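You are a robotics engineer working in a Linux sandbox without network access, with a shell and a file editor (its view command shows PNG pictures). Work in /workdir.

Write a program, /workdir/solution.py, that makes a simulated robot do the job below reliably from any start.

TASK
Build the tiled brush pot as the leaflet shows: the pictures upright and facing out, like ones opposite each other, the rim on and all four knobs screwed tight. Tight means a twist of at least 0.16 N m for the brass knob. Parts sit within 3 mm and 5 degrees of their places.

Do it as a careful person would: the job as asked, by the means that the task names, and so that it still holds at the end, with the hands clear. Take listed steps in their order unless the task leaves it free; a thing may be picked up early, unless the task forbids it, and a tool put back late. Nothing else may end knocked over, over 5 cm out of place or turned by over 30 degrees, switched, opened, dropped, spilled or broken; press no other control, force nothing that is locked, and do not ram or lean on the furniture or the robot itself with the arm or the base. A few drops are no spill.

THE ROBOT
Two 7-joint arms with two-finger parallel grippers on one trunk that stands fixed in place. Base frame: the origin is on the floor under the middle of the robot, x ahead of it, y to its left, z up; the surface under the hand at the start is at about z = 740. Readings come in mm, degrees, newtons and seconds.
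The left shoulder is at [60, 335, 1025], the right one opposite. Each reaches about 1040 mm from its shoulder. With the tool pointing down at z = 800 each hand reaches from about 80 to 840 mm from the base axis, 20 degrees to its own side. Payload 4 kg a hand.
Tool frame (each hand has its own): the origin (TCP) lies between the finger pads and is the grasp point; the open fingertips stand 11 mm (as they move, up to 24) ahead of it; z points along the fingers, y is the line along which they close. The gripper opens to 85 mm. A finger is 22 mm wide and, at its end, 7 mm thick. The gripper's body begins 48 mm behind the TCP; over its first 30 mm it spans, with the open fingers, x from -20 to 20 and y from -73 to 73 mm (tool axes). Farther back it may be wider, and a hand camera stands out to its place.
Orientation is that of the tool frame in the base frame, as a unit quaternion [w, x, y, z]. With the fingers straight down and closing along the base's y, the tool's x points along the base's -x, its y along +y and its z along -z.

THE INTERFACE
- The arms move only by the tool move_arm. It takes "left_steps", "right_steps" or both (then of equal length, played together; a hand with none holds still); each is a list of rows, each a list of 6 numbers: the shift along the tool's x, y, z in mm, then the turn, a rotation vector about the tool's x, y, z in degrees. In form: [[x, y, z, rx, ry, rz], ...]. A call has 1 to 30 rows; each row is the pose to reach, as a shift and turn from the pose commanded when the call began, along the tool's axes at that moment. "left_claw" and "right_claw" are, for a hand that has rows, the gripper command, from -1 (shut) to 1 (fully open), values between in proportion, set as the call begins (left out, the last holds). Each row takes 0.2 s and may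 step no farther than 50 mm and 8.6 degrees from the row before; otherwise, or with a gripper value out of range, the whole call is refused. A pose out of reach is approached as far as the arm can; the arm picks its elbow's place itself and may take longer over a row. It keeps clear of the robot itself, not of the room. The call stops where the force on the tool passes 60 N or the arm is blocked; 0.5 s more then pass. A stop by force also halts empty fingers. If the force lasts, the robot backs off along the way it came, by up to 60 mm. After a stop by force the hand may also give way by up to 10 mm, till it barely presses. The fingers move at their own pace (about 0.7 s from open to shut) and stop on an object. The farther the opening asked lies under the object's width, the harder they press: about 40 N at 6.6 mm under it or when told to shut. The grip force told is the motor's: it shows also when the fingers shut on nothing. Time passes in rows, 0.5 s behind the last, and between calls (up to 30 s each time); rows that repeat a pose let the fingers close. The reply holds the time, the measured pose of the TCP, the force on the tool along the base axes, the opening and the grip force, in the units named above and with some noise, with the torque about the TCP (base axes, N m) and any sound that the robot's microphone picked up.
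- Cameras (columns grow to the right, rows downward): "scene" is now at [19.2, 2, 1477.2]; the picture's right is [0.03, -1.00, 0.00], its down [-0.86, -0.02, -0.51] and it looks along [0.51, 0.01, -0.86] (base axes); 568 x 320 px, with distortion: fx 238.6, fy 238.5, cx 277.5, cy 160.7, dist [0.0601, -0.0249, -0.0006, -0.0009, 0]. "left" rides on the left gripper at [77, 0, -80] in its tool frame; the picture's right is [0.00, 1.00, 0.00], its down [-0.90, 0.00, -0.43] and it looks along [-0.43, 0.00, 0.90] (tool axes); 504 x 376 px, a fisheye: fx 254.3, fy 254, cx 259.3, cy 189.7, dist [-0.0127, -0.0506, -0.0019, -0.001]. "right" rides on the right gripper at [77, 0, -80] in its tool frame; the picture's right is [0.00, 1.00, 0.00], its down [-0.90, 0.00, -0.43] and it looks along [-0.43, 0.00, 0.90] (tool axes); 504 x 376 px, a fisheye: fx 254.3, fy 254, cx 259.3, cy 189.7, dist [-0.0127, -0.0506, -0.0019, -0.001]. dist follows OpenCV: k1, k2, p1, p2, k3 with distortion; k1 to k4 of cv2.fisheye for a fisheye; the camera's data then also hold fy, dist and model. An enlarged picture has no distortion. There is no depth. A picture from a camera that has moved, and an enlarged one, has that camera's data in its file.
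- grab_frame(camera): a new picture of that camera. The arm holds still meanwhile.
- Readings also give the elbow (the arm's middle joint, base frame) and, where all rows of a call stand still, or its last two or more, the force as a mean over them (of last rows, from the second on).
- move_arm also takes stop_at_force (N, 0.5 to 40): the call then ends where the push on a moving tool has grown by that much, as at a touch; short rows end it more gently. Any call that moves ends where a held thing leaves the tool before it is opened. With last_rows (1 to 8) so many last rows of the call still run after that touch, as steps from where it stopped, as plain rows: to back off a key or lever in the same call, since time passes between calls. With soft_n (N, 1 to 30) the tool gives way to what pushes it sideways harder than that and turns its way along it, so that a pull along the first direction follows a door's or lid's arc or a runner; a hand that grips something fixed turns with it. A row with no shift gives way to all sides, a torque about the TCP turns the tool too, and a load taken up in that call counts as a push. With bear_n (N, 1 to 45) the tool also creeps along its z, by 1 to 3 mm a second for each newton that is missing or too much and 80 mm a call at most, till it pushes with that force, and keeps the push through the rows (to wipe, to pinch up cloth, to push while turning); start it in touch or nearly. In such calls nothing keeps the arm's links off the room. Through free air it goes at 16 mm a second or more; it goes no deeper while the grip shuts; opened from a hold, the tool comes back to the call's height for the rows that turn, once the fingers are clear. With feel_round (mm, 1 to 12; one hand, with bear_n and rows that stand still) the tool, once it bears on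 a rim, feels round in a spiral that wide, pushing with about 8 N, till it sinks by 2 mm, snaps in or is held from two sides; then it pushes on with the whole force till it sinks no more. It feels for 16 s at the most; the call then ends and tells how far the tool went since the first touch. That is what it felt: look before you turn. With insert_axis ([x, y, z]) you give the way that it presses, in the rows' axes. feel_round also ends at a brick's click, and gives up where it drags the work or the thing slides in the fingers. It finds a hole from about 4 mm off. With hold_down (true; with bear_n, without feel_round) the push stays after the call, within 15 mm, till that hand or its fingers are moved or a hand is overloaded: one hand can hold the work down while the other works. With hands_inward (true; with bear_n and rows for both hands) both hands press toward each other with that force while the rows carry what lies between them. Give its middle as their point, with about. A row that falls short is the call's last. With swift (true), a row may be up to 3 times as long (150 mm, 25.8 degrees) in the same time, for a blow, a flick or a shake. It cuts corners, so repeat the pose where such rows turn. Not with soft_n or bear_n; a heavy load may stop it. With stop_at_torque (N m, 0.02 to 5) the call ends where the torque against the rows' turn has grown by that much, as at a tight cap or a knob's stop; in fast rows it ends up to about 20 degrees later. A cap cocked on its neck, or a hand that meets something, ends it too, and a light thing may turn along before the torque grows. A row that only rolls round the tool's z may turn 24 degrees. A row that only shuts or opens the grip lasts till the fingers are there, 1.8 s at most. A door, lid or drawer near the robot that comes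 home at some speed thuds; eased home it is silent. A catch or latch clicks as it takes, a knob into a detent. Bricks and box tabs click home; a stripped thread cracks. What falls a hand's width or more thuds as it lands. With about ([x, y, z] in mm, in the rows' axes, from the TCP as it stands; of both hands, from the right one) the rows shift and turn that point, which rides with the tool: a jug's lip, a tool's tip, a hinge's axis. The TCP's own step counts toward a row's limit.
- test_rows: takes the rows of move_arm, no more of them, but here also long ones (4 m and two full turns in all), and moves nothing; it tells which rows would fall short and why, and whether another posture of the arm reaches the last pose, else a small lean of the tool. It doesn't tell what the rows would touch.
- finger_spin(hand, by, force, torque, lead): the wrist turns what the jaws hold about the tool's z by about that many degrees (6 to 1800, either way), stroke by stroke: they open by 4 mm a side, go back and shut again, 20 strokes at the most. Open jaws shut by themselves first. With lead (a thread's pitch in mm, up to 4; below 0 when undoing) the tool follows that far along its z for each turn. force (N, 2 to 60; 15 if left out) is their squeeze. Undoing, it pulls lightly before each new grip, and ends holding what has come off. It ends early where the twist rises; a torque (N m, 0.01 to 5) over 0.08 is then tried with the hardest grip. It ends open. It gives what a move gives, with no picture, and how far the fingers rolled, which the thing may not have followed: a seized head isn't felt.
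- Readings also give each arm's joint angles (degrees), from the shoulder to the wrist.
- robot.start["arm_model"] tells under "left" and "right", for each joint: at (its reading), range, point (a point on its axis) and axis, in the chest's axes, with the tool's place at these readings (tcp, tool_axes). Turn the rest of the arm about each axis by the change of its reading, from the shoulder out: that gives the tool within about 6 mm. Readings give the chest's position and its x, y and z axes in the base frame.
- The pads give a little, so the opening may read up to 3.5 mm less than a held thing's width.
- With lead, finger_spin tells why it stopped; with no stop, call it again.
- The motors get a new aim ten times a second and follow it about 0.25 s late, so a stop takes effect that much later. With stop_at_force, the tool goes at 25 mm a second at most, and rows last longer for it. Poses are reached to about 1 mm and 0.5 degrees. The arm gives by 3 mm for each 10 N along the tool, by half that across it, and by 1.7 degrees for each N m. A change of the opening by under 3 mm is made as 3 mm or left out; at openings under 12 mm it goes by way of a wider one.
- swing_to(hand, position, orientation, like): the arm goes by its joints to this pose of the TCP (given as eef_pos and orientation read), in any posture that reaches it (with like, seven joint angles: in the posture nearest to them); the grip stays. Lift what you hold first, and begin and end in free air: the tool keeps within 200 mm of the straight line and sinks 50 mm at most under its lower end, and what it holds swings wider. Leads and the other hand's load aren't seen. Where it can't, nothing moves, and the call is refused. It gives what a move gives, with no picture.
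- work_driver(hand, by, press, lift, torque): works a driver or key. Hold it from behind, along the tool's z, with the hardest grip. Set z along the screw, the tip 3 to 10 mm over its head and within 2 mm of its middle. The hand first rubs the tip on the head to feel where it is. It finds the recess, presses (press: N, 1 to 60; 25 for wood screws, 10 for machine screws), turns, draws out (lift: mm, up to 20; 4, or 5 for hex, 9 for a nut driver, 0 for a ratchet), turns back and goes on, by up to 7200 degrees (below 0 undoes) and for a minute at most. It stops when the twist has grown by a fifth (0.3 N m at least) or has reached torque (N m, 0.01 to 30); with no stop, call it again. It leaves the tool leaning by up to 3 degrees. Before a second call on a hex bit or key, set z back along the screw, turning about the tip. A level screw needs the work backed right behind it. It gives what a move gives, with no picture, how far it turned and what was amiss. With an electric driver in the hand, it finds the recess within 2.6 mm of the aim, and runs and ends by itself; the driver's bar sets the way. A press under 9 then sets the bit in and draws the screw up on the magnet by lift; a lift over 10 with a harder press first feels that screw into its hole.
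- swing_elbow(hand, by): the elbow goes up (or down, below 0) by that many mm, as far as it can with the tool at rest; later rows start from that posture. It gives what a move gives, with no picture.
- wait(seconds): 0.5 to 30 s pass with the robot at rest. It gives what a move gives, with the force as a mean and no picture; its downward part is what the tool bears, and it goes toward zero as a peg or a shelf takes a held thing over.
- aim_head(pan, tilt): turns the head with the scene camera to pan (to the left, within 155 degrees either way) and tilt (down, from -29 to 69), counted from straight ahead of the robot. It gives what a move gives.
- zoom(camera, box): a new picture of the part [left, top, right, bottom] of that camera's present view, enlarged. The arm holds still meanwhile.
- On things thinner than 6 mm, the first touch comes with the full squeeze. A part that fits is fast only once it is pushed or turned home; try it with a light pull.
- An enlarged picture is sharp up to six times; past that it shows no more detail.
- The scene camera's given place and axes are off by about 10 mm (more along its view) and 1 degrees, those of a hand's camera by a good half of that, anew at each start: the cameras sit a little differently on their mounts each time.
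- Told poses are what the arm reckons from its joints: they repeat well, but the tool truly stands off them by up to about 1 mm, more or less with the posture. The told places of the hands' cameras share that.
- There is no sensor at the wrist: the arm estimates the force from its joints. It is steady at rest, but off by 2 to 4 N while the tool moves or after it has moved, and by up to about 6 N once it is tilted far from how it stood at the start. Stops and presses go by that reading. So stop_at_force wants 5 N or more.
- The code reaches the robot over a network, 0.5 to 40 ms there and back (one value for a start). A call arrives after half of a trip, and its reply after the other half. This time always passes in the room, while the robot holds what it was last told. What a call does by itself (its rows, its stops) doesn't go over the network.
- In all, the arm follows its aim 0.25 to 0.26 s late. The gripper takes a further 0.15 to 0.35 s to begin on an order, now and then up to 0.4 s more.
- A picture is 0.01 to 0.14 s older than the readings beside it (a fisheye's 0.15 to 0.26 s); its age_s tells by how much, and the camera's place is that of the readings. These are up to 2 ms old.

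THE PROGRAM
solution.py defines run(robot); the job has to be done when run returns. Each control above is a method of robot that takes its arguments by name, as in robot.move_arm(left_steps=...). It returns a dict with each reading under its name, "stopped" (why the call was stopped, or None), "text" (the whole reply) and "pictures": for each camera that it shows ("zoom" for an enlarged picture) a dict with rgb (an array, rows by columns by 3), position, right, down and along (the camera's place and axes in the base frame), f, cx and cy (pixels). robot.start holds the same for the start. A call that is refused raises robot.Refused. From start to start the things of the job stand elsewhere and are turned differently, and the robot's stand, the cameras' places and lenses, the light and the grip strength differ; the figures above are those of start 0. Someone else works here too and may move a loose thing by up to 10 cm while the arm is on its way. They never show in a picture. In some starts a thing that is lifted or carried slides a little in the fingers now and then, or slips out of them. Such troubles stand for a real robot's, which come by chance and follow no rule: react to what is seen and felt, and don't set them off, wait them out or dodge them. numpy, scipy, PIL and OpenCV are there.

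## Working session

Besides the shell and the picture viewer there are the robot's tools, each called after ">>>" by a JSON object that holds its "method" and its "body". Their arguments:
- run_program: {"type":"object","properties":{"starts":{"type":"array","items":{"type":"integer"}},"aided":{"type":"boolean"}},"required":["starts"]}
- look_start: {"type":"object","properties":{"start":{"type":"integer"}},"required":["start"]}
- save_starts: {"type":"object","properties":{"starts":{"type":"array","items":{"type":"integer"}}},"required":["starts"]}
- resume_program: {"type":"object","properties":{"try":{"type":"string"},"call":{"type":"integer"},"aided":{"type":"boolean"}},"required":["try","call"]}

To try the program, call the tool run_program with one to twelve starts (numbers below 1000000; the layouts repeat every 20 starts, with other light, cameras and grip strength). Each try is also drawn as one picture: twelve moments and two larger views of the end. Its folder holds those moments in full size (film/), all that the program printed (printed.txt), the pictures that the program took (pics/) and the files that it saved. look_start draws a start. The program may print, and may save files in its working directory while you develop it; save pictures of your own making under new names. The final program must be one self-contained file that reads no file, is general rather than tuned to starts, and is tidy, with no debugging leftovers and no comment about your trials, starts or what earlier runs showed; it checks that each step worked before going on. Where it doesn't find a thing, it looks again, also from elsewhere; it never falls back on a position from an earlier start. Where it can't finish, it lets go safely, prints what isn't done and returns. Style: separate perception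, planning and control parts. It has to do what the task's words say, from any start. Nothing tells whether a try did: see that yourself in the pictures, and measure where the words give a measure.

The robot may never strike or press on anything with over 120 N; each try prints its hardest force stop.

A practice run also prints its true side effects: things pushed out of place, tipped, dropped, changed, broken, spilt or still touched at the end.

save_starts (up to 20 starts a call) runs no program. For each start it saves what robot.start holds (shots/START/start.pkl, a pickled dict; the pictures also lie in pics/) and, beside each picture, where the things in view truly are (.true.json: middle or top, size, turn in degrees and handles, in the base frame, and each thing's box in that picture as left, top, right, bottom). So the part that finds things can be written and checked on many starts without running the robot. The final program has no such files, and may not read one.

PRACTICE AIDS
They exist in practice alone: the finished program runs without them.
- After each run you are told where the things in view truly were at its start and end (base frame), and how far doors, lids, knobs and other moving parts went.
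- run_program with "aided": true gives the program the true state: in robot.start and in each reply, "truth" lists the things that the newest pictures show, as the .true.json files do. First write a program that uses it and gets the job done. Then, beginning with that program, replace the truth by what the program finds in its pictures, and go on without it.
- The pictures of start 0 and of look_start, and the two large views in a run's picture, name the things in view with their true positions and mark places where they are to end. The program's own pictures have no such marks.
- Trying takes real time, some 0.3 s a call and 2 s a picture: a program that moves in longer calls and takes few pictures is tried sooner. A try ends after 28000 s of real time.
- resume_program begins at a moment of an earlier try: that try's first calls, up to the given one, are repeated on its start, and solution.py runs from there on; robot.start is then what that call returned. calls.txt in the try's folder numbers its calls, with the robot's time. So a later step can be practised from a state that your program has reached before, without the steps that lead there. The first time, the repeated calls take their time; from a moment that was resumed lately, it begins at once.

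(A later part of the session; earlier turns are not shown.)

```bash
cd /workdir && cat src/geometry.py src/planning.py
```

```text
import contextlib
import functools
import heapq
import itertools
from dataclasses import dataclass, replace

import cv2
import numpy as np
from scipy import ndimage
from scipy.optimize import least_squares
from scipy.spatial.transform import Rotation

# ======================================================================================
# Geometry: poses are 4 x 4 matrices in the base frame, in millimetres and degrees
# ======================================================================================

TABLE_Z = 740.0
UP = np.array([0.0, 0.0, 1.0])
POINT_DOWN = np.diag([-1.0, 1.0, -1.0])


def pose(position=(0.0, 0.0, 0.0), rotation=None):
    result = np.eye(4)
    result[:3, 3] = position
    if rotation is not None:
        result[:3, :3] = rotation
    return result


def turn(vector):
    return cv2.Rodrigues(np.radians(np.asarray(vector, float)))[0]


def turn_vector(rotation):
    return Rotation.from_matrix(rotation[:3, :3]).as_rotvec(degrees=True)


def upright(x, y, z, yaw=0.0):
    return pose((x, y, z), turn([0, 0, yaw]))


def tool_pose(position, yaw, lean=0.0):
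    """A tool that points down; a positive lean swings its tip towards its camera's side."""
    return pose(position, turn([0, 0, yaw]) @ POINT_DOWN @ turn([0, lean, 0]))


def inverse(T):
    return np.linalg.inv(T)


def transform(T, points):
    return np.asarray(points, float) @ T[:3, :3].T + T[:3, 3]


def shifted(T, offset):
    return pose(T[:3, 3] + offset, T[:3, :3])


def raised(T, height):
    return shifted(T, UP * height)


def backed(T, distance):
    return T @ pose((0, 0, -distance))


def at_height(T, z):
    return raised(T, z - T[2, 3])


def wrap(angle, period=360.0):
    return (angle + period / 2) % period - period / 2


def bearing(vector):
    return float(np.degrees(np.arctan2(vector[1], vector[0])))


def yaw_of(rotation):
    """The part of a rotation that is about the vertical."""
    return bearing((rotation[0, 0] + rotation[1, 1], rotation[1, 0] - rotation[0, 1]))


def tool_yaw(T):
    return yaw_of(T[:3, :3] @ POINT_DOWN)


def tilt_of(T):
    return float(np.degrees(np.arccos(np.clip(T[2, 2], -1, 1))))


def tool_tilt(T):
    return 180 - tilt_of(T)


def difference(a, b):
    """The distance and the angle between two poses."""
    off = inverse(a) @ b
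    return float(np.linalg.norm(off[:3, 3])), float(np.linalg.norm(turn_vector(off)))


def flat_distance(a, b):
    return float(np.linalg.norm(a[:2, 3] - b[:2, 3]))


def unit(vectors):
    return vectors / (np.linalg.norm(vectors, axis=-1, keepdims=True) + 1e-12)


# ======================================================================================
# Planning, 1: reach, routes, viewpoints and grasps
# ======================================================================================

SIDES = {'left': 1.0, 'right': -1.0}
WRIST_BACK = 309.5  # from the TCP back to the wrist
UPPER_ARM, FOREARM = 420.8, 314.3
FULL_STRETCH = 726.0  # from shoulder to wrist, a little short of the straight arm
NEAREST_WRIST = 215.0
FULL_BEND = 112.0
CRUISE_Z = 1085.0  # the hand is over everything on the table here
STROKE = 270.0  # of the wrist, in screwing


@dataclass
class Handling:
    """How a kind of part is gripped and put in; heights in millimetres."""
    width: float
    opening: float
    look_from: float  # over the grasp
    lift: float  # that frees it from its holder
    slide: float  # that it can make in the fingers without falling out
    entry: float  # over its seat, where it first meets the pot
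    hover: float  # over its seat, where it is well above the rods


HANDLING = {
    'post': Handling(24.0, 46, 52, 35, 30, ROD_TIP - SOCKET_FLOOR, ROD_TIP - SOCKET_FLOOR + 11),
    'tile': Handling(7.0, 30, 54, 40, 29, SOCKET_FLOOR + POST_HEIGHT - PLATE_TOP, ROD_TIP - PLATE_TOP + 11),
    'rim': Handling(25.0, 48, 70, 25, 8, ROD_TIP - RIM_SEAT, ROD_TIP - RIM_SEAT + 15),
    'knob': Handling(21.2, 38, 55, 20, 8, KNOB_SINK, KNOB_SINK + 22),
}


def shoulder(hand):
    return np.array([60.0, SIDES[hand] * 335.0, 1025.0])


def wrist_offset(hand, tool):
    return tool[:3, 3] - WRIST_BACK * tool[:3, 2] - shoulder(hand)


def winding(hand, tool):
    """How far the last joint is turned from its one end, near 0, towards its other, near 340."""
    return (SIDES[hand] * (tool_yaw(tool) - bearing(wrist_offset(hand, tool))) + 10) % 360 - 10


def wound_yaw(hand, tool, wound):
    """The tool's yaw, counted on through full turns, at about that winding."""
    rough = bearing(wrist_offset(hand, tool)) + SIDES[hand] * wound
    return rough + wrap(tool_yaw(tool) - rough)


def wrist_bend(hand, tool):
    """The angle between the forearm and the tool, with the elbow up."""
    offset = wrist_offset(hand, tool)
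    stretch, level = np.linalg.norm(offset), np.linalg.norm(offset[:2])
    droop = np.arccos(np.clip((FOREARM ** 2 + stretch ** 2 - UPPER_ARM ** 2) / (2 * FOREARM * stretch), -1, 1))
    slope = np.arctan2(offset[2], level) - droop
    return np.degrees(np.arccos(np.clip(np.r_[np.cos(slope) * offset[:2] / level, np.sin(slope)] @ tool[:3, 2], -1, 1)))


def strain(hand, tool):
    """How awkward a pose is for an arm: 0 is easy, infinite is out of reach."""
    offset = wrist_offset(hand, tool)
    stretch, level = np.linalg.norm(offset), np.linalg.norm(offset[:2])
    wound = winding(hand, tool)
    if stretch > FULL_STRETCH or level < NEAREST_WRIST or not 10 < wound < 335:
        return np.inf
    bend = wrist_bend(hand, tool)
    if bend > FULL_BEND:
        return np.inf
    excess = [(stretch - 670) / 25, (300 - level) / 50, (abs(wound - 175) - 120) / 25, (bend - 100) / 10, (25 - bend) / 15]
    return float(np.sum(np.maximum(excess, 0) ** 2))


def within_reach(hand, tool, stretch=FULL_STRETCH):
    """The pose, tipped outwards and shifted level towards or away from the shoulder as far as is needed."""
    excess = wrist_bend(hand, tool) - FULL_BEND - 1
    if excess > 0:
        tool = pose(tool[:3, 3], turn(excess * unit(np.cross(wrist_offset(hand, tool), UP))) @ tool[:3, :3])
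    offset = wrist_offset(hand, tool)
    level = np.linalg.norm(offset[:2])
    wanted = np.clip(level, NEAREST_WRIST, np.sqrt(stretch ** 2 - offset[2] ** 2))
    return shifted(tool, np.r_[offset[:2] * (wanted / level - 1), 0])


def line(start, start_yaw, goal, goal_yaw, spacing=4.0):
    """Closely spaced poses after the start, up to the goal."""
    leans = [turn_vector(turn([0, 0, -yaw]) @ tool[:3, :3] @ POINT_DOWN)
             for tool, yaw in ((start, start_yaw), (goal, goal_yaw))]
    shift, swing = goal[:3, 3] - start[:3, 3], goal_yaw - start_yaw
    count = int(max(1, np.ceil(np.linalg.norm(shift) / spacing), np.ceil(np.hypot(swing, np.linalg.norm(leans[1] - leans[0])))))
    return [pose(start[:3, 3] + share * shift,
                 turn([0, 0, start_yaw + share * swing]) @ turn(leans[0] + share * (leans[1] - leans[0])) @ POINT_DOWN)
            for share in np.arange(1, count + 1) / count]


def rows_along(path, step, swing):
    """Poses on a closely spaced path that lie a step or a swing apart, with shorter steps at both ends."""
    moves = [inverse(one) @ other for one, other in zip(path, path[1:])]
    lengths = np.cumsum([0] + [max(np.linalg.norm(move[:3, 3]) / step, np.linalg.norm(turn_vector(move)) / swing)
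                               for move in moves])
    count = int(np.ceil(lengths[-1])) if lengths[-1] > 1 else 0
    return [path[i] for i in np.searchsorted(lengths, (np.arange(count) + 0.5) * lengths[-1] / max(count, 1))] + path[-1:]


def room(tool, body, solids):
    """The gap between the things on the table and points that ride with the tool."""
    return solids.clearance(transform(tool, body))


def route(hand, start, start_yaw, goal, body, solids, margin):
    """Stretches of poses that take the tool up as far as is needed, across, and down to the goal."""
    def gap_at(tool):
        return min(room(tool, body, solids), transform(tool, body)[:, 2].min() - TABLE_Z)

    def is_clear(tool, wanted):
        places = transform(tool, body[::20])[:, :2]
        return gap_at(tool) >= min(wanted, *(gap - 1 + 0.2 * np.abs(places - end).max() for end, gap in ends))

    goal_yaw = wound_yaw(hand, goal, winding(hand, goal))
    ends = [(transform(tool, body[::20])[:, :2], gap_at(tool)) for tool in (start, goal)]
    for wanted, height in itertools.product((margin, 8, 2), max(start[2, 3], goal[2, 3]) + np.arange(0, 300, 15)):
        stops = [(start, start_yaw), (goal, goal_yaw)]
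        stops[1:1] = [(at_height(tool, height), yaw) for tool, yaw in stops if height - tool[2, 3] > 10]
        stretches = [[within_reach(hand, tool, FULL_STRETCH + 3) for tool in line(*one, *other)]
                     for one, other in zip(stops, stops[1:])]
        if all(is_clear(tool, wanted) for stretch in stretches for tool in stretch[::3]):
            return stretches
    return None


def ranked(options, further_cost):
    """Goes through the possible ones of (cost, option) pairs, the best first.

    The further cost of an option is worked out only when it may matter.
    """
    queue = [(cost, True, i, option) for i, (cost, option) in enumerate(options)]
    heapq.heapify(queue)
    while queue and np.isfinite(queue[0][0]):
        cost, unfinished, i, option = heapq.heappop(queue)
        if unfinished:
            heapq.heappush(queue, (cost + further_cost(option), False, i, option))
        else:
            yield cost, option


def cheapest(options, further_cost):
    return next(ranked(options, further_cost), (np.inf, None))


def rest_pose(hand):
    return tool_pose((420, SIDES[hand] * 540, CRUISE_Z), SIDES[hand] * 70)


def survey_poses(hand, attempt):
    """High poses from which a hand's camera covers its half of the table; they differ from attempt to attempt."""
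    aside = turn(UP * 100 * attempt) @ (45 * bool(attempt), 0, 0)
    places = [aside + (x, SIDES[hand] * y, CRUISE_Z) for x, y in ((450, 380), (620, 330), (600, 60), (440, 60))]
    return [within_reach(hand, tool_pose(place, bearing(place - shoulder(hand)) + SIDES[hand] * 20)) for place in places]


def circling_poses(hand, base):
    """Poses from which the camera sees the pot's base from all round."""
    above = transform(base.pose, UP * 205)
    poses = []
    for wound, lean, ahead in ((20, 0, -15), (100, 0, 25), (180, 20, 25), (260, 0, -5), (325, -10, 25)):
        tool = tool_pose(above, bearing(above - shoulder(hand)) + SIDES[hand] * wound, lean)
        poses.append(within_reach(hand, at_height(tool @ pose((ahead, 0, 0)), above[2]), 712))
    return poses


def glancing_poses(hand, point):
    """Poses over a point and round about it, from which the camera sees what is near."""
    middle = np.r_[point[:2], max(point[2] + 30, 1000)]
    return [within_reach(hand, tool_pose(middle + turn([0, 0, yaw]) @ (40, 0, 0), yaw), 712)
            for yaw in bearing(middle - shoulder(hand)) + SIDES[hand] * np.array([50, 130, 210, 290])]


def viewpoint(arms, eye, targets, busy_hand, others=()):
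    """The arm and the pose that best show the targets from about the eye, and the cost."""
    options = []
    for arm, yaw, lean in itertools.product(arms, range(0, 360, 15), (0, 15, -15)):
        tool = tool_pose((0, 0, 0), yaw, lean)
        wanted = shifted(tool, eye - (tool @ arm.lens.mount)[:3, 3])
        tool = within_reach(arm.hand, wanted, 700)
        cost = strain(arm.hand, tool) + abs(lean) / 30 + flat_distance(tool, wanted) / 30 + (arm.hand != busy_hand)
        options.append((cost, (arm, tool)))
    solids = Solids(others)
    blocked = np.mean(solids.hide(targets, eye, 0.0)) if others else 0.0

    def further_cost(option):
        arm, tool = option
        if room(tool, arm.body, solids) < 15:
            return np.inf
        return 20 * np.mean(~arm.lens.sees(tool, targets, arm.occluders(tool)))

    cost, best = cheapest(options, further_cost)
    return cost + 10 * blocked, best


def close_viewpoints(arms, part, busy_hand, others):
    """Three arms and poses that show a part from different sides."""
    headings = range(0, 360, 40)
    eyes = [np.r_[part.middle[:2], max(1020, part.corners[:, 2].max() + 160)] + turn(UP * heading) @ (110, 0, 0)
            for heading in headings]
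    choices = [viewpoint(arms, eye, part.skin[::3], busy_hand, others) for eye in eyes]

    def cost(trio):
        apart = min(abs(wrap(headings[a] - headings[b])) for a, b in itertools.combinations(trio, 2))
        return sum(choices[i][0] for i in trio) + (120 - apart) / 12

    best = [choices[i][1] for i in min(itertools.combinations(range(len(eyes)), 3), key=cost) if choices[i][1]]
    return sorted(best, key=lambda option: (option[0].hand != busy_hand, winding(option[0].hand, option[1])))


def sighting_pose(arm, hover, base):
    """A pose from which the nearest rods' tips show past the gripper and its load, even if that has slid down."""
    hover = raised(hover, 0.7 * HANDLING[arm.load.kind].slide)
    tips = transform(base.pose, [(x, y, ROD_TIP) for x, y in CORNERS])
    needed = 1 + 2 * (np.linalg.norm((tips - arm.carried(hover)[0].middle)[:, :2], axis=1) < 55)
    back = -unit(hover[:3, 0] * (1, 1, 0))
    distances = (0,) if arm.load.kind == 'knob' else (0, 20, 40, 60)
    options = [within_reach(arm.hand, shifted(hover, back * distance), 722) for distance in distances]
    return max(options, key=lambda tool: needed @ arm.lens.sees(tool, tips, arm.occluders(tool)))


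def grasps(part):
    """(Cost, tool pose in the part's frame) for the ways to grip an upright part."""
    tip = fingertip_reach(HANDLING[part.kind].width)
    result = []
    for lean in (0, 15, 30, -15):
        low_corner = pose((5 * np.sign(lean), 0, -tip))
        height = 1.5 + 6 * abs(np.sin(np.radians(lean)))
        if part.kind == 'post':
            tools = [tool_pose((0, 0, POST_HEIGHT - 11), yaw, lean) for yaw in range(0, 360, 90)]
        elif part.kind == 'tile':
            tools = [tool_pose((0, 0, TILE_HEIGHT - 7), yaw, lean) for yaw in (0, 180)]
        elif part.kind == 'rim':
            tools = [upright(0, 0, 0, side) @ tool_pose((0, 47.5, height), yaw, lean) @ low_corner
                     for side in range(0, 360, 90) for yaw in (0, 180)]
        else:
            tools = [tool_pose((0, 0, height), yaw, lean) @ low_corner for yaw in range(0, 360, 30)]
        result += [(abs(lean) / 10 + (lean < 0), tool) for tool in tools]
    return result


@dataclass
class Transfer:
    hand: str
    part: Part
    grasp: np.ndarray
    place: int
    seat: np.ndarray


def crowding(tool, kind, height, solids):
    """How tight it is for the open gripper at a pose and on its way down there."""
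    body = gripper_shape(HANDLING[kind].opening).skin
    gap = min(room(raised(tool, up), body, solids) for up in np.linspace(0, height, 4))
    return np.inf if gap < 4 else (max(0, 20 - gap) / 7) ** 2


def plan_transfer(parts, place, base, others, busy_hand, whim):
    """The easiest way to bring one of the parts to a place in the pot, and its cost."""
    kind = parts[0].kind
    handling = HANDLING[kind]
    options = []
    for part, hand in itertools.product(parts, SIDES):
        for cost, grasp in grasps(part):
            pick = part.pose @ grasp
            cost += whim() + (hand != busy_hand) + strain(hand, raised(pick, handling.look_from)) + 0.2 * strain(hand, pick)
            for seat in seats(kind, place) if np.isfinite(cost) else ():
                put = base.pose @ seat @ grasp
                swing = abs(winding(hand, put) - winding(hand, pick)) / 300
                options.append((cost + swing + strain(hand, raised(put, handling.hover)) + 0.2 * strain(hand, put),
                                Transfer(hand, part, grasp, place, seat)))
    solids = {part: Solids([other for other in others if other is not part]) for part in parts}
    at_pick = {}

    def further_cost(transfer):
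        part, grasp = transfer.part, transfer.grasp
        key = (part, grasp.tobytes())
        if key not in at_pick:
            at_pick[key] = crowding(part.pose @ grasp, kind, handling.look_from, solids[part])
        if np.isinf(at_pick[key]):
            return np.inf
        return at_pick[key] + 0.3 * crowding(base.pose @ transfer.seat @ grasp, kind, handling.hover, solids[part])

    return cheapest(options, further_cost)


def groove_entry(hand, tile, seat):
    """Tool poses that lead a tilted tile into its grooves, one corner after the other.

    The first corner is held over its groove, dipped in and pushed to the groove's end; then the tile is set upright.
    """
    def poses(side):
        corner = pose((side * SIZES['tile'][0] / 2, 0, 0))
        return [seat @ pose((side * along, 0, HANDLING['tile'].entry - depth)) @ corner
                @ pose(rotation=turn([0, side * tilt, 0])) @ inverse(corner) @ inverse(tile.pose)
                for along, depth, tilt in ((-2.5, -3, 7), (-2.5, 4.5, 7), (2.5, 4.5, 7), (2.5, 4.5, 0), (2.5, 12, 0))]

    return min(poses(1), poses(-1), key=lambda tools: strain(hand, tools[0]))


def centred_in_fingers(held, grasp):
    """A part's pose in the tool frame once the fingers have drawn it to their middle."""
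    return shifted(held, (0, -(held @ grasp)[1, 3], 0))


def screwing_poses(hand, knob):
    """The tool's poses at the start and end of a long tightening stroke on a knob that sits on a rod."""
    tool = knob.pose @ tool_pose((0, 0, 2.5 + fingertip_reach(HANDLING['knob'].width)), 0)
    middle = bearing(wrist_offset(hand, tool)) + SIDES[hand] * 172
    return [tool_pose(tool[:3, 3], middle + side * STROKE / 2) for side in (1, -1)]


def plan_screwing(arms, knob, busy_hand):
    """The arm that best reaches a knob on the pot, and its stroke."""
    strokes = [(arm, screwing_poses(arm.hand, knob)) for arm in arms]
    return min(strokes, key=lambda option: (option[0].hand != busy_hand)
               + strain(option[0].hand, raised(option[1][0], HANDLING['knob'].look_from)))
```

```bash
cd /workdir && cat src/strays.py src/regrip.py src/debug.py
```

```text
# ======================================================================================
# Perception, 3: finding parts that have fallen, however they lie
# ======================================================================================

ANY_POSE = (3.0, 3.0, 3.0, 3.0, 3.0, 3.0)
NEARLY = (1.0, 1.0, 1.0, 1.0, 1.0, 1.0)
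SIZES = {'post': (24.0, 24.0, POST_HEIGHT), 'tile': (74.5, 7.0, TILE_HEIGHT - 0.5), 'rim': (120.0, 120.0, RIM_HEIGHT)}
DIRECTIONS = 12


class Sketch:
    """The straight lines in a view, and how near each pixel is to one of each direction."""

    def __init__(self, view):
        self.view = view
        tones = np.log(cv2.GaussianBlur(view.image, (0, 0), 0.8) + 15)
        layers = (100 * tones.mean(2) - 280, 120 * (tones[..., 0] - tones[..., 2]) + 100)
        found = [cv2.createLineSegmentDetector().detect(np.clip(layer, 0, 255).astype(np.uint8))[0] for layer in layers]
        lines = np.concatenate([np.zeros((0, 2, 2))] + [np.reshape(some, (-1, 2, 2)) for some in found if some is not None])
        spans = lines[:, 1] - lines[:, 0]
        self.nearness = np.zeros((DIRECTIONS, *view.image.shape[:2]), np.float32)
        for direction in range(DIRECTIONS):
            canvas = np.ones(view.image.shape[:2], np.uint8)
            alike = np.abs(wrap(self.direction(spans) - direction, DIRECTIONS)) < 1
            cv2.polylines(canvas, list(np.rint(lines[alike]).astype(np.int32)), False, 0)
            self.nearness[direction] = np.exp(-0.5 * (cv2.distanceTransform(canvas, cv2.DIST_L2, 3) / 2.5) ** 2)
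        long = lines[np.linalg.norm(spans, axis=1) > 25]
        self.rays = np.dstack([(long - view.centre) / view.focal, np.ones((len(long), 2))]) @ view.camera[:3, :3].T

    @staticmethod
    def direction(spans):
        return np.arctan2(spans[..., 1], spans[..., 0]) * DIRECTIONS / np.pi

    def evidence(self, points, tangents):
        """For an edge through each point: above zero if a line is there, below if none is, zero outside the picture."""
        pixels, inside = self.view.project(points)
        directions = np.rint(self.direction(self.view.project(points + tangents)[0] - pixels)).astype(int) % DIRECTIONS
        columns, rows = np.moveaxis(np.rint(pixels * inside[..., None]).astype(int), -1, 0)
        return (self.nearness[directions, rows, columns] - 0.3) * inside

    def crossings(self, other):
        """Both ends of every line in space that a line here and a line in the other view could show."""
        planes = np.cross(other.rays[:, 0], other.rays[:, 1])
        depths = (planes @ (other.view.eye - self.view.eye))[:, None] / (np.einsum('aek,bk->abe', self.rays, planes) + 1e-9)
        ends = self.view.eye + depths[..., None] * self.rays[:, None]
        sights = unit(ends.mean(2) - other.view.eye)
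        spread = np.einsum('bk,bk->b', *unit(other.rays).swapaxes(0, 1))
        between = np.all(np.einsum('abk,bek->abe', sights, unit(other.rays)) > spread[:, None], axis=2)
        length = np.linalg.norm(ends[:, :, 1] - ends[:, :, 0], axis=2)
        heights = ends[..., 2] - TABLE_Z
        fits = between & (length > 30) & (length < 130) & np.all((heights > -4) & (heights < 230), axis=2)
        return np.nonzero(fits)[0], ends[fits]


def unexplained_edges(sketches, known):
    """Both ends of the straight edges in space that several views show and that belong to nothing known."""
    solids, edges = Solids(known), []
    for sketch in sketches:
        lines, ends = map(np.concatenate, zip(*(sketch.crossings(other) for other in sketches if other is not sketch)))
        spans = ends[:, 1:] - ends[:, :1]
        points = ends[:, :1] + np.linspace(0.1, 0.9, 6)[:, None] * spans
        scores = sum(other.evidence(points, unit(spans)).mean(1) for other in sketches)
        for line in np.unique(lines):
            best = np.argmax(np.where(lines == line, scores, -np.inf))
            middle = ends[best].mean(0)
            if scores[best] > 1.2 and middle[2] > TABLE_Z + 1.5 and max(solids.clearance(point[None]) for point in points[best]) > 3:
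                edges.append((scores[best], ends[best]))
    distinct = []
    for _, ends in sorted(edges, key=lambda edge: -edge[0]):
        if all(min(np.abs(ends - other).max(), np.abs(ends[::-1] - other).max()) > 5 for other in distinct):
            distinct.append(ends)
    return distinct[:150]


def boxes_on(edge, size):
    """Poses of a box that has a corner at an end of the edge and one of its own long edges along it."""
    poses = []
    for (start, end), axis in itertools.product((edge, edge[::-1]), {size.index(length) for length in size if length > 70}):
        along = unit(end - start)
        across = unit(np.cross(along, (0.31, 0.52, 0.8)))
        frame = np.roll(np.column_stack([along, across, np.cross(along, across)]), axis, axis=1)
        poses += [pose(start, turn(along * roll) @ frame) @ pose((size[0] / 2, size[1] / 2, 0)) for roll in range(0, 360, 8)]
    return poses


def guess_boxes(kind, views, known):
    """Box-like parts that the views suggest, the likeliest first, each with a plain shape."""
    size = SIZES[kind]
    coarse, fine = (plain_shape(size[0] / 2, size[1] / 2, size[2], spacing) for spacing in (20.0, 4.0))
    sketches = [Sketch(view) for view in views]
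    poses = np.reshape([boxes_on(edge, size) for edge in unexplained_edges(sketches, known)], (-1, 4, 4))
    points = np.einsum('nij,pj->npi', poses[:, :3, :3], coarse.points) + poses[:, None, :3, 3]
    lowest = points[..., 2].min(1)
    possible = (lowest > TABLE_Z - 5) & (lowest < TABLE_Z + ROD_TIP)
    poses, points = poses[possible], points[possible]
    tangents = np.einsum('nij,pj->npi', poses[:, :3, :3], coarse.tangents)
    scores = np.zeros(len(poses))
    for sketch in sketches:
        sight = np.einsum('nji,nj->ni', poses[:, :3, :3], sketch.view.eye - poses[:, :3, 3])[:, None] - coarse.points
        facing = (np.einsum('pfk,npk->npf', coarse.faces, sight) > 0).any(2)
        scores += (sketch.evidence(points, tangents) * facing).mean(1)
    solids, guesses = Solids(known), []
    for i in np.argsort(-scores)[:3000]:
        part = Part(kind, poses[i], fine)
        distances = np.array([np.linalg.norm(part.middle - other.middle) for other in guesses])
        if np.all(distances > 8) and np.sum(distances < 60) < 3 and solids.clearance(points[i]) > -3.5:
            guesses.append(part)
        if len(guesses) == 14:
            break
    fits = sorted((fitted(part, views, ANY_POSE, known) for part in guesses), key=lambda fit: -fit[0])
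    return [part for clearness, part in fits if clearness > 0.25]


def brass_in(view):
    """Which pixels look like brass, a purer yellow than any wood."""
    tones = np.log(cv2.GaussianBlur(view.image, (0, 0), 1.0) + 6)
    red, green, blue = np.moveaxis(tones, 2, 0)
    return ((2 * green - red - blue > 0.55) & (red - green > -0.03)).astype(np.uint8)


def guess_knobs(views, known):
    """Knobs, taken to stand upright, where several views show a spot of brass; the likeliest first."""
    masks, rays = [brass_in(view) for view in views], []
    for view, mask in zip(views, masks):
        _, _, sizes, middles = cv2.connectedComponentsWithStats(cv2.morphologyEx(mask, cv2.MORPH_OPEN, np.ones((3, 3))))
        sights = np.c_[(middles - view.centre) / view.focal, np.ones(len(middles))] @ view.camera[:3, :3].T
        rays += [(view.eye, unit(sight)) for sight in sights[1:][sizes[1:, cv2.CC_STAT_AREA] > 20]]
    spots = []
    for (eye, sight), (other_eye, other_sight) in itertools.combinations(rays, 2):
        if sight @ other_sight < 0.985:
            (depth, _), (miss,), _, _ = np.linalg.lstsq(np.c_[sight, -other_sight], other_eye - eye, rcond=None)
            spot = eye + depth * sight
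            if miss < 5 ** 2 and TABLE_Z + 3 < spot[2] < TABLE_Z + ROD_TIP + 20:
                spots.append(spot)
    inner, outer = (np.c_[polygon(radius, 12), np.zeros(12)] for radius in (6, 18))
    solids, knobs = Solids(known), []

    def evidence(spot):
        shown = [(view.sample(spot + np.array([inner, outer]), mask).mean(1), view.shows(spot + inner, known).mean())
                 for view, mask in zip(views, masks)]
        return sum((inside - outside - 0.25) * share for (inside, outside), share in shown)

    for score, spot in sorted(((evidence(spot), spot) for spot in spots if solids.clearance(spot[None]) > 4), key=lambda pair: -pair[0]):
        if score > 0.5 and all(np.linalg.norm(spot - knob.middle) > 16 for knob in knobs):
            knobs.append(Part('knob', pose(spot - UP * 9.5)))
    return knobs


def guess_strays(kind, views, known):
    return guess_knobs(views, known) if kind == 'knob' else guess_boxes(kind, views, known)


def still_there(parts, views, known):
    """Those of the parts that the views suggest to be about where they were."""
    fits = [fitted(part, views, ANY_POSE, known) for part in parts]
    return [part for clearness, part in fits if clearness > 0.2]


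def guess_seated(kind, places, base, views, known):
    """Parts that the views suggest in the pot's free places; a post may have come down on its rod turned any way."""
    yaws = (0, 30, 60) if kind == 'post' else (0,)
    fits = [best_fit([Part(kind, base.pose @ seats(kind, place)[0] @ upright(0, 0, 4 * bool(yaw), yaw)) for yaw in yaws],
                     views, ANY_POSE, known) for place in places]
    return [part for clearness, part in sorted(fits, key=lambda fit: -fit[0]) if clearness > 0.2]


def fitted(part, views, slack, others):
    """How clearly the views show the part near its pose, and the part as they show it."""
    seen = match([part], views, slack, others)
    return seen.support, part.at(seen.motion @ part.pose)


def best_fit(parts, views, slack, others):
    return max((fitted(part, views, slack, others) for part in parts), key=lambda fit: fit[0])


def turned_about_middle(part, vector):
    middle = pose((0, 0, part.shape.boxes[:, 1, 2].max() / 2))
    return part.at(part.pose @ middle @ pose(rotation=turn(vector)) @ inverse(middle))


def recognise_post(guess, views, others):
    post = Part('post', guess.pose)
    clearness, post = best_fit([turned_about_middle(post, UP * yaw) for yaw in range(0, 360, 90)], views, NEARLY, others)
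    ways = [post, turned_about_middle(post, 180 * unit(np.array([1.0, 1.0, 0.0])))]
    return clearness, max(ways, key=lambda way: support([Part('post', way.pose, SHAPES['post ends'])], views, others))


def yellow_stripe(tile, views, others):
    """How much yellower than its middle the top of the tile's -y face looks."""
    x, z = np.meshgrid(np.linspace(-33, 33, 23), (95.5, 84, 70, 55))
    points = transform(tile.pose, np.dstack([x, np.full(x.shape, -3.6), z]))
    stripes = [0.0]
    for view in views:
        shown = view.shows(points.reshape(-1, 3), others).reshape(x.shape)
        if unit(view.eye - tile.middle) @ tile.pose[:3, 1] < -0.12 and shown.mean(1).min() > 0.2:
            tones = np.log(view.sample(points) + 4)
            yellow = tones[..., :2].min(2) - tones[..., 2]
            stripes.append(np.median(yellow[0][shown[0]]) - np.median(yellow[1:][shown[1:]]))
    return max(stripes)


def recognise_tile(guess, views, others):
    """A tile that hides its picture is taken to have it underneath, with its top towards the robot."""
    clearness, tile = fitted(Part('tile', guess.pose), views, NEARLY, others)
    ways = [turned_about_middle(tile, vector) for vector in np.r_[np.zeros((1, 3)), 180 * np.eye(3)]]
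    tile = max(ways, key=lambda way: yellow_stripe(way, views, others))
    if yellow_stripe(tile, views, others) > 0.3:
        tile.picture = picture_on(tile, views, others)
        return clearness, tile
    return clearness, max(ways, key=lambda way: way.pose[2, 1] + way.pose[2, 2] - 0.2 * way.pose[0, 2])


def recognise_rim(guess, views, others):
    rim = Part('rim', guess.pose)
    return fitted(rim if rim.pose[2, 2] > 0 else turned_about_middle(rim, (180, 0, 0)), views, NEARLY, others)


def recognise_knob(guess, views, others):
    """Tries the knob's axis in every direction, then its flats."""
    nearer = [knob for knob in guess_knobs(views, others) if np.linalg.norm(knob.middle - guess.middle) < 15]
    knob = Part('knob', pose(nearer[0].pose[:3, 3] if nearer else guess.middle - UP * 9.5))
    ways = [turned_about_middle(knob, turn(UP * heading) @ (tilt, 0, 0))
            for tilt, count in ((0, 1), (35, 6), (65, 9), (90, 12), (125, 9), (155, 6), (180, 1))
            for heading in np.arange(count) * 360 / count]
    knob = best_fit(ways, views, (1.5, 1.5, 1.5, 12, 12, 8), others)[1]
    return best_fit([turned_about_middle(knob, UP * yaw) for yaw in (0, -10, 10)], views, (1, 1, 1, 4, 4, 4), others)


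def recognise(guess, views, others):
    """The part that close views show near a guess, with its pose and which way round it is; or None."""
    if guess.kind != 'knob':
        guess = fitted(guess, views, ANY_POSE, others)[1]
    clearness, part = {'post': recognise_post, 'tile': recognise_tile, 'rim': recognise_rim,
                       'knob': recognise_knob}[guess.kind](guess, views, others)
    return part if clearness > 0.25 else None


# ======================================================================================
# Planning, 2: standing up a part that has fallen
# ======================================================================================

MOST_TILT = 62.0  # of the tool
FINGER_ROOM = 10.0  # how much wider than the part the fingers open
APPROACH = 45.0
LAID_DOWN = 8.0  # the cost of leaving a part lying, to be stood up with another grip
TABLE_SPOTS = list(itertools.product(range(430, 721, 58), range(-480, 401, 55)))

# Patches that the pads can take: a frame whose y axis is the closing line, the width, and half sizes along x and z
PATCHES = {
    'post': [(upright(0, 0, z, yaw), 24.0, 12, 15) for z in (18, 52, 87) for yaw in (0, 90)],
    'tile': [(upright(x, 0, z), 7.0, 14, 14) for x, z in ((0, 84), (0, 14), (-23, 50), (23, 50), (-23, 84), (23, 84))]
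    + [(upright(0, 0, z, 90), 74.5, 3.5, 12) for z in (20, 50, 80)],
    'rim': [(upright(0, 0, 0, side) @ pose((0, 47.5, 6)), 25.0, 15, 6) for side in range(0, 360, 90)],
    'knob': [(upright(0, 0, 8.7, yaw), 21.2, 2.9, 4.6) for yaw in range(0, 180, 30)],
}
LYING_TURNS = {'post': range(0, 360, 90), 'tile': (0, 180), 'rim': (), 'knob': range(0, 360, 30)}
HARMLESS_DROP = {'post': 0.0, 'tile': 0.0, 'rim': 0.0, 'knob': 2.5}


@dataclass
class Regrip:
    hand: str
    width: float
    grasp: np.ndarray
    rest: np.ndarray = None


def on_table(part, rotation):
    """The part's pose, turned that way, with its middle over the origin and its lowest point on the table."""
    turned = part.at(pose(rotation=rotation))
    lowest = transform(turned.pose, part.shape.points)[:, 2].min()
    return pose((*-turned.middle[:2], TABLE_Z - lowest), rotation)


def resting_ways(part):
    """(Cost, pose) for standing upright and for lying with the top towards -x."""
    lying = [turn([0, 0, -90]) @ turn([90, 0, 0]) @ turn(UP * yaw) for yaw in LYING_TURNS[part.kind]]
    return [(0.0, on_table(part, np.eye(3)))] + [(LAID_DOWN, on_table(part, rotation)) for rotation in lying]


def headroom(tool, width):
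    """How far the gripper stays over the table, with more to spare the farther back it is."""
    body = gripper_shape(width).skin
    spare = 0.1 * np.maximum(fingertip_reach(width) - 12 - body[:, 2], 0)
    return float(np.min(transform(tool, body)[:, 2] - spare)) - TABLE_Z


def slanting_grasps(part):
    """(Cost, width, tool pose in the part's frame) for grips that suit the part as it lies and some way to rest it."""
    offsets = np.array(list(itertools.product(range(-12, 13, 2), [0], range(-4, 19, 1))), float)
    ways = resting_ways(part)
    for (frame, width, half_x, half_z), angle, roll in itertools.product(PATCHES[part.kind], range(0, 360, 15), (0, 180)):
        tip = fingertip_reach(width)
        aimed = backed(frame @ pose(rotation=turn([0, angle, 0]) @ turn(UP * roll)), tip)
        pick = part.pose @ aimed
        if tool_tilt(pick) > MOST_TILT:
            continue
        grid = list(itertools.product(np.linspace(-half_x, half_x, 9), [0], np.linspace(-half_z, half_z, 9)))
        patch = transform(inverse(aimed) @ frame, grid) - offsets[:, None]
        areas = 4 * half_x * half_z * np.mean((np.abs(patch[..., 0]) < 11) & (patch[..., 2] < tip), axis=1)
        areas[headroom(pick, width) + offsets @ pick[2, :3] < 1] = 0
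        lever = np.linalg.norm(transform(part.pose, frame[:3, 3]) - part.middle)
        for _, rest in ways:
            put = rest @ aimed
            if tool_tilt(put) <= MOST_TILT:
                clear = headroom(put, width) + offsets @ put[2, :3] > 1 - HARMLESS_DROP[part.kind]
                best = np.argmax(clear * areas - 0.3 * np.linalg.norm(offsets, axis=1))
                if clear[best] and areas[best] > 15:
                    cost = 40 / areas[best] + lever / 60 + (tool_tilt(pick) / 50) ** 2
                    yield cost, width, aimed @ pose(offsets[best])
                    break


def tightness(tool, width, solids):
    """How tight it is for the opened gripper on its way down and along its fingers to a pose."""
    body = gripper_shape(min(width + FINGER_ROOM, 85)).skin
    way = [backed(tool, back) for back in np.linspace(0, APPROACH, 4)]
    gap = min(room(one, body, solids) for one in way + [raised(way[-1], up) for up in (35, 70, 110)])
    return np.inf if gap < 1.5 else (max(0, 20 - gap) / 10) ** 2


def free_spots(others):
    """(Cost, place) for the spots on the table that have room round them."""
    solids = Solids(others)
    gaps = [solids.clearance(np.array([(x, y, TABLE_Z + 5)]), 130) for x, y in TABLE_SPOTS]
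    return [(((130 - gap) / 40) ** 2, np.array([x, y, TABLE_Z])) for (x, y), gap in zip(TABLE_SPOTS, gaps) if gap > 40]


def plan_rests(hand, tool, held, width, spots, solids):
    """Goes through (cost, pose) for putting down a part that is held at a pose, the best first."""
    grasp, options = inverse(held.pose), []
    for way_cost, way in resting_ways(held):
        tilt = tool_tilt(way @ grasp)
        if tilt > MOST_TILT + 4 or headroom(way @ grasp, width) < -0.5 - HARMLESS_DROP[held.kind]:
            continue
        for (cost, spot), yaw in itertools.product(spots, range(-45, 46, 30) if way_cost else range(0, 360, 30)):
            rest = upright(*spot[:2], 0, bearing(spot - shoulder(hand)) + yaw) @ way
            cost += way_cost + (tilt / 50) ** 2 + flat_distance(rest, tool) / 400
            options.append((cost, rest))

    def further_cost(rest):
        put = rest @ grasp
        cost = strain(hand, put) + strain(hand, raised(put, 60)) + abs(winding(hand, put) - winding(hand, tool)) / 300
        if np.isinf(cost) or solids.clearance(held.at(rest).skin) < 15:
            return np.inf
        return cost + tightness(put, width, solids)

    return ranked(options, further_cost)


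def plan_regrips(part, others, whim):
    """Goes through the ways to take a part from where it lies and put it down better, the best first."""
    spots, solids, with_part = free_spots(others), Solids(others), Solids([part, *others])
    options = []
    for (cost, width, grasp), hand in itertools.product(slanting_grasps(part), SIDES):
        pick = part.pose @ grasp
        cost += whim() + strain(hand, pick) + strain(hand, backed(pick, APPROACH))
        options.append((cost, Regrip(hand, width, grasp)))

    def further_cost(plan):
        pick = part.pose @ plan.grasp
        if np.isinf(tightness(pick, plan.width, with_part)):
            return np.inf
        cost, plan.rest = next(plan_rests(plan.hand, pick, part.at(inverse(plan.grasp)), plan.width, spots, solids),
                               (np.inf, None))
        return cost + tightness(pick, plan.width, solids)

    return (plan for _, plan in ranked(options, further_cost))


def rest_as_held(hand, part, spots):
    """Where to lower a part just as it is held, if there is no better way to put it down."""
    spot = min(spots, key=lambda option: option[0] + np.linalg.norm(option[1] - shoulder(hand)) / 100)[1]
    return shifted(on_table(part, part.pose[:3, :3]), (*spot[:2], 0))


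# ---- development only ----
import pickle, time, traceback, sys
np.set_printoptions(precision=1, suppress=True, linewidth=200)
LOG = open('log.txt', 'w'); STATE = dict(t=0, truth=[], views=[], fits=[], link=None, n=0)
KIND = {'pot base': 'base', 'grooved post': 'post', 'tall fish tile': 'tile', 'tall flower tile': 'tile', 'square rim': 'rim', 'brass knob': 'knob', 'peg stand': 'stand', 'tile rack': 'rack'}
def log(*a): print(f"[{STATE['n']}|{STATE['t']:.0f}]", *a, file=LOG, flush=True)
_print = print
def print(*a, **k):
    if 'file' not in k: log('PRINT', *a); a = (f"[{STATE['n']}|{STATE['t']:.0f}]",) + a
    _print(*a, **k)
def near(r, p):
    ts = [t for t in r.get('truth') or [] if KIND.get(t['name']) in ('post', 'tile', 'rim', 'knob') and np.linalg.norm(t['centre'][:2] - p[:2]) < (55 if 'rim' in t['name'] else 14) and abs(t['centre'][2] - p[2]) < 70]
    t = min(ts, key=lambda t: np.linalg.norm(t['centre'] - p)) if ts else None
    base = [b['yaw'] for b in r.get('truth') or [] if b['name'] == 'pot base']
    return f"| {KIND[t['name']]} {t['centre'] - p} z{t['foot_top_z'][0]:.0f} y{t['yaw']:.0f} t{t['tilt']} base{base}" if t else ''
_call = Link.call
def call(self, name, **k):
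    r = _call(self, name, **k); STATE['n'] += 1
    STATE['t'] = self.readings['t']
    if r.get('truth'): STATE['truth'] = r['truth']
    extra = [l[:170] for l in r['text'].split('\n') if not l.startswith(('t:', 'left_', 'right_', 'chest', 'head ', 'left joints', 'right joints', 'truth')) and 'times; it has' not in l and 'changed by as much' not in l]
    hand = k.get('hand') or ('left' if 'left_steps' in k else 'right' if 'right_steps' in k else None)
    if hand and 'left_eef_pos' in r:
        g = lambda n: np.array(r[f'{hand}_{n}'])
        log('     ', name[:6], hand[0], len(k.get(hand + '_steps', [])), {a: b for a, b in k.items() if 'steps' not in a and a not in ('hand', 'like', 'position', 'orientation')}, g('eef_pos'), 'F', g('force'), 'w', g('grip_width'), 'g', g('grip_force').round(), 'j', g('joint angles').astype(int), 'Mz', g('moment')[2], 'STOP' if r['stopped'] else '', near(r, g('eef_pos')))
    if extra: log('   !', name, extra)
    return r
Link.call = call
_snap = Arm.snap
def snap(self, box, occ):
    v = _snap(self, box, occ); v.id = len(STATE['views'])
    STATE['views'].append(dict(png=cv2.imencode('.jpg', v.image.astype(np.uint8), [cv2.IMWRITE_JPEG_QUALITY, 97, cv2.IMWRITE_JPEG_SAMPLING_FACTOR, cv2.IMWRITE_JPEG_SAMPLING_FACTOR_444])[1], camera=v.camera, focal=v.focal, centre=v.centre, tool=self.pose, hand=self.hand, width=self.opening,
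        load=[(p.kind, p.pose) for p in occ[1:]], truth=STATE['truth'], n=STATE['n'], t=STATE['t'], ref=v))
    return v
Arm.snap = snap
_match = match
def vid(v): return v.id if hasattr(v, 'id') else next(i for i, s in enumerate(STATE['views']) if s['ref'].image is v.image)
def match(parts, views, slack, others=(), frame=None, **k):
    m = _match(parts, views, slack, others, frame, **k)
    p = parts[0]; q = p.at(m.motion @ p.pose); note = ''
    ts = [t for t in STATE['truth'] if KIND.get(t['name']) == p.kind]
    if ts and len(views) == 1:
        t = min(ts, key=lambda t: np.linalg.norm(t['centre'] - q.middle)); note = f"vs truth {q.middle - t['centre']} yaw {wrap(yaw_of(q.pose) - t['yaw']):.1f}"
    who = sys._getframe(1).f_code.co_name; who = {'match_near_first': sys._getframe(2).f_code.co_name, '<genexpr>': sys._getframe(3).f_code.co_name + '/' + sys._getframe(4).f_code.co_name, 'fitted': sys._getframe(2).f_code.co_name}.get(who, who)
    log(f"  fit#{len(STATE['fits'])} {who} {p.kind}x{len(parts)} v{vid(views[0])}x{len(views)} s{m.support:.2f} n{m.count} d{q.middle - p.middle} r{turn_vector(m.motion)}", note)
    STATE['fits'].append(dict(who=who, parts=[(a.kind, a.pose.copy()) for a in parts], views=[vid(v) for v in views], slack=slack, others=[(a.kind, a.pose.copy()) for a in others if a.kind in SHAPES], frame=frame, motion=m.motion, support=m.support))
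    return m
def traced(cls, name, show=lambda *a: ''):
    f = getattr(cls, name); static = isinstance(cls.__dict__[name], staticmethod)
    def g(*a, **k):
        log('>', name, show(*a)); r = f(*a, **k); log('<', name, r if isinstance(r, (bool, np.bool_)) else ''); return r
    setattr(cls, name, staticmethod(g) if static else g)
for n in ('take_stock', 'calibrate', 'inspect'): traced(Bench, n)
traced(Bench, 'search', lambda s, k, v: (k, s.missing(k)))
show = lambda p: f"{p.kind} {p.picture} {p.middle} tilt {tilt_of(p.pose):.0f}"
traced(Bench, 'examine', lambda s, p: show(p))
traced(Builder, 'set_right', lambda s, p: show(p))
traced(Builder, 'put_down')
_rec = recognise
def recognise(g, v, o):
    p = _rec(g, v, o); ts = [t for t in STATE['truth'] if KIND.get(t['name']) == g.kind]
    t = min(ts, key=lambda t: np.linalg.norm(t['centre'] - (p or g).middle)) if ts else None
    log('REC', show(p) if p else None, [x.id for x in v], '| truth', t and (t['name'], t['centre'], t['tilt'], t['yaw'])); return p
traced(Builder, 'do_step', lambda s, *a: a)
traced(Builder, 'pick', lambda s, t: (t.hand, t.part.kind, t.part.pose[:3, 3], t.place, 'tilt', round(tilt_of(t.grasp @ pose(rotation=POINT_DOWN)))))
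traced(Builder, 'mount')
traced(Builder, 'screw', lambda s, p: (p, s.knobs[p]))
_lower = Builder.lower
def lower(arm, seat, nudges):
    r = _lower(arm, seat, nudges); log('GAP', arm.load.kind, r, round(arm.carried()[0].pose[2, 3] - seat[2, 3], 1), len(nudges)); return r
Builder.lower = staticmethod(lower)
_home = Arm.home_in
def home_in(self, goal, point):
    _home(self, goal, point); log('   homed', transform(self.pose, point) - transform(goal, point), 'ang', turn_vector(self.pose @ inverse(goal)))
Arm.home_in = home_in
_run = run
def run(robot):
    STATE['truth'] = robot.start.get('truth') or []
    try: _run(robot)
    except Exception: log(traceback.format_exc()); _print(traceback.format_exc()[-900:])
    for v in STATE['views']: v['camera'] = v.pop('ref').camera
    pickle.dump(dict(views=STATE['views'], fits=STATE['fits']), open('dbg.pkl', 'wb'))
    _print('end t', STATE['t'], 'calls', STATE['n'], 'pictures', len(STATE['views']), 'cpu', round(time.process_time()))
```

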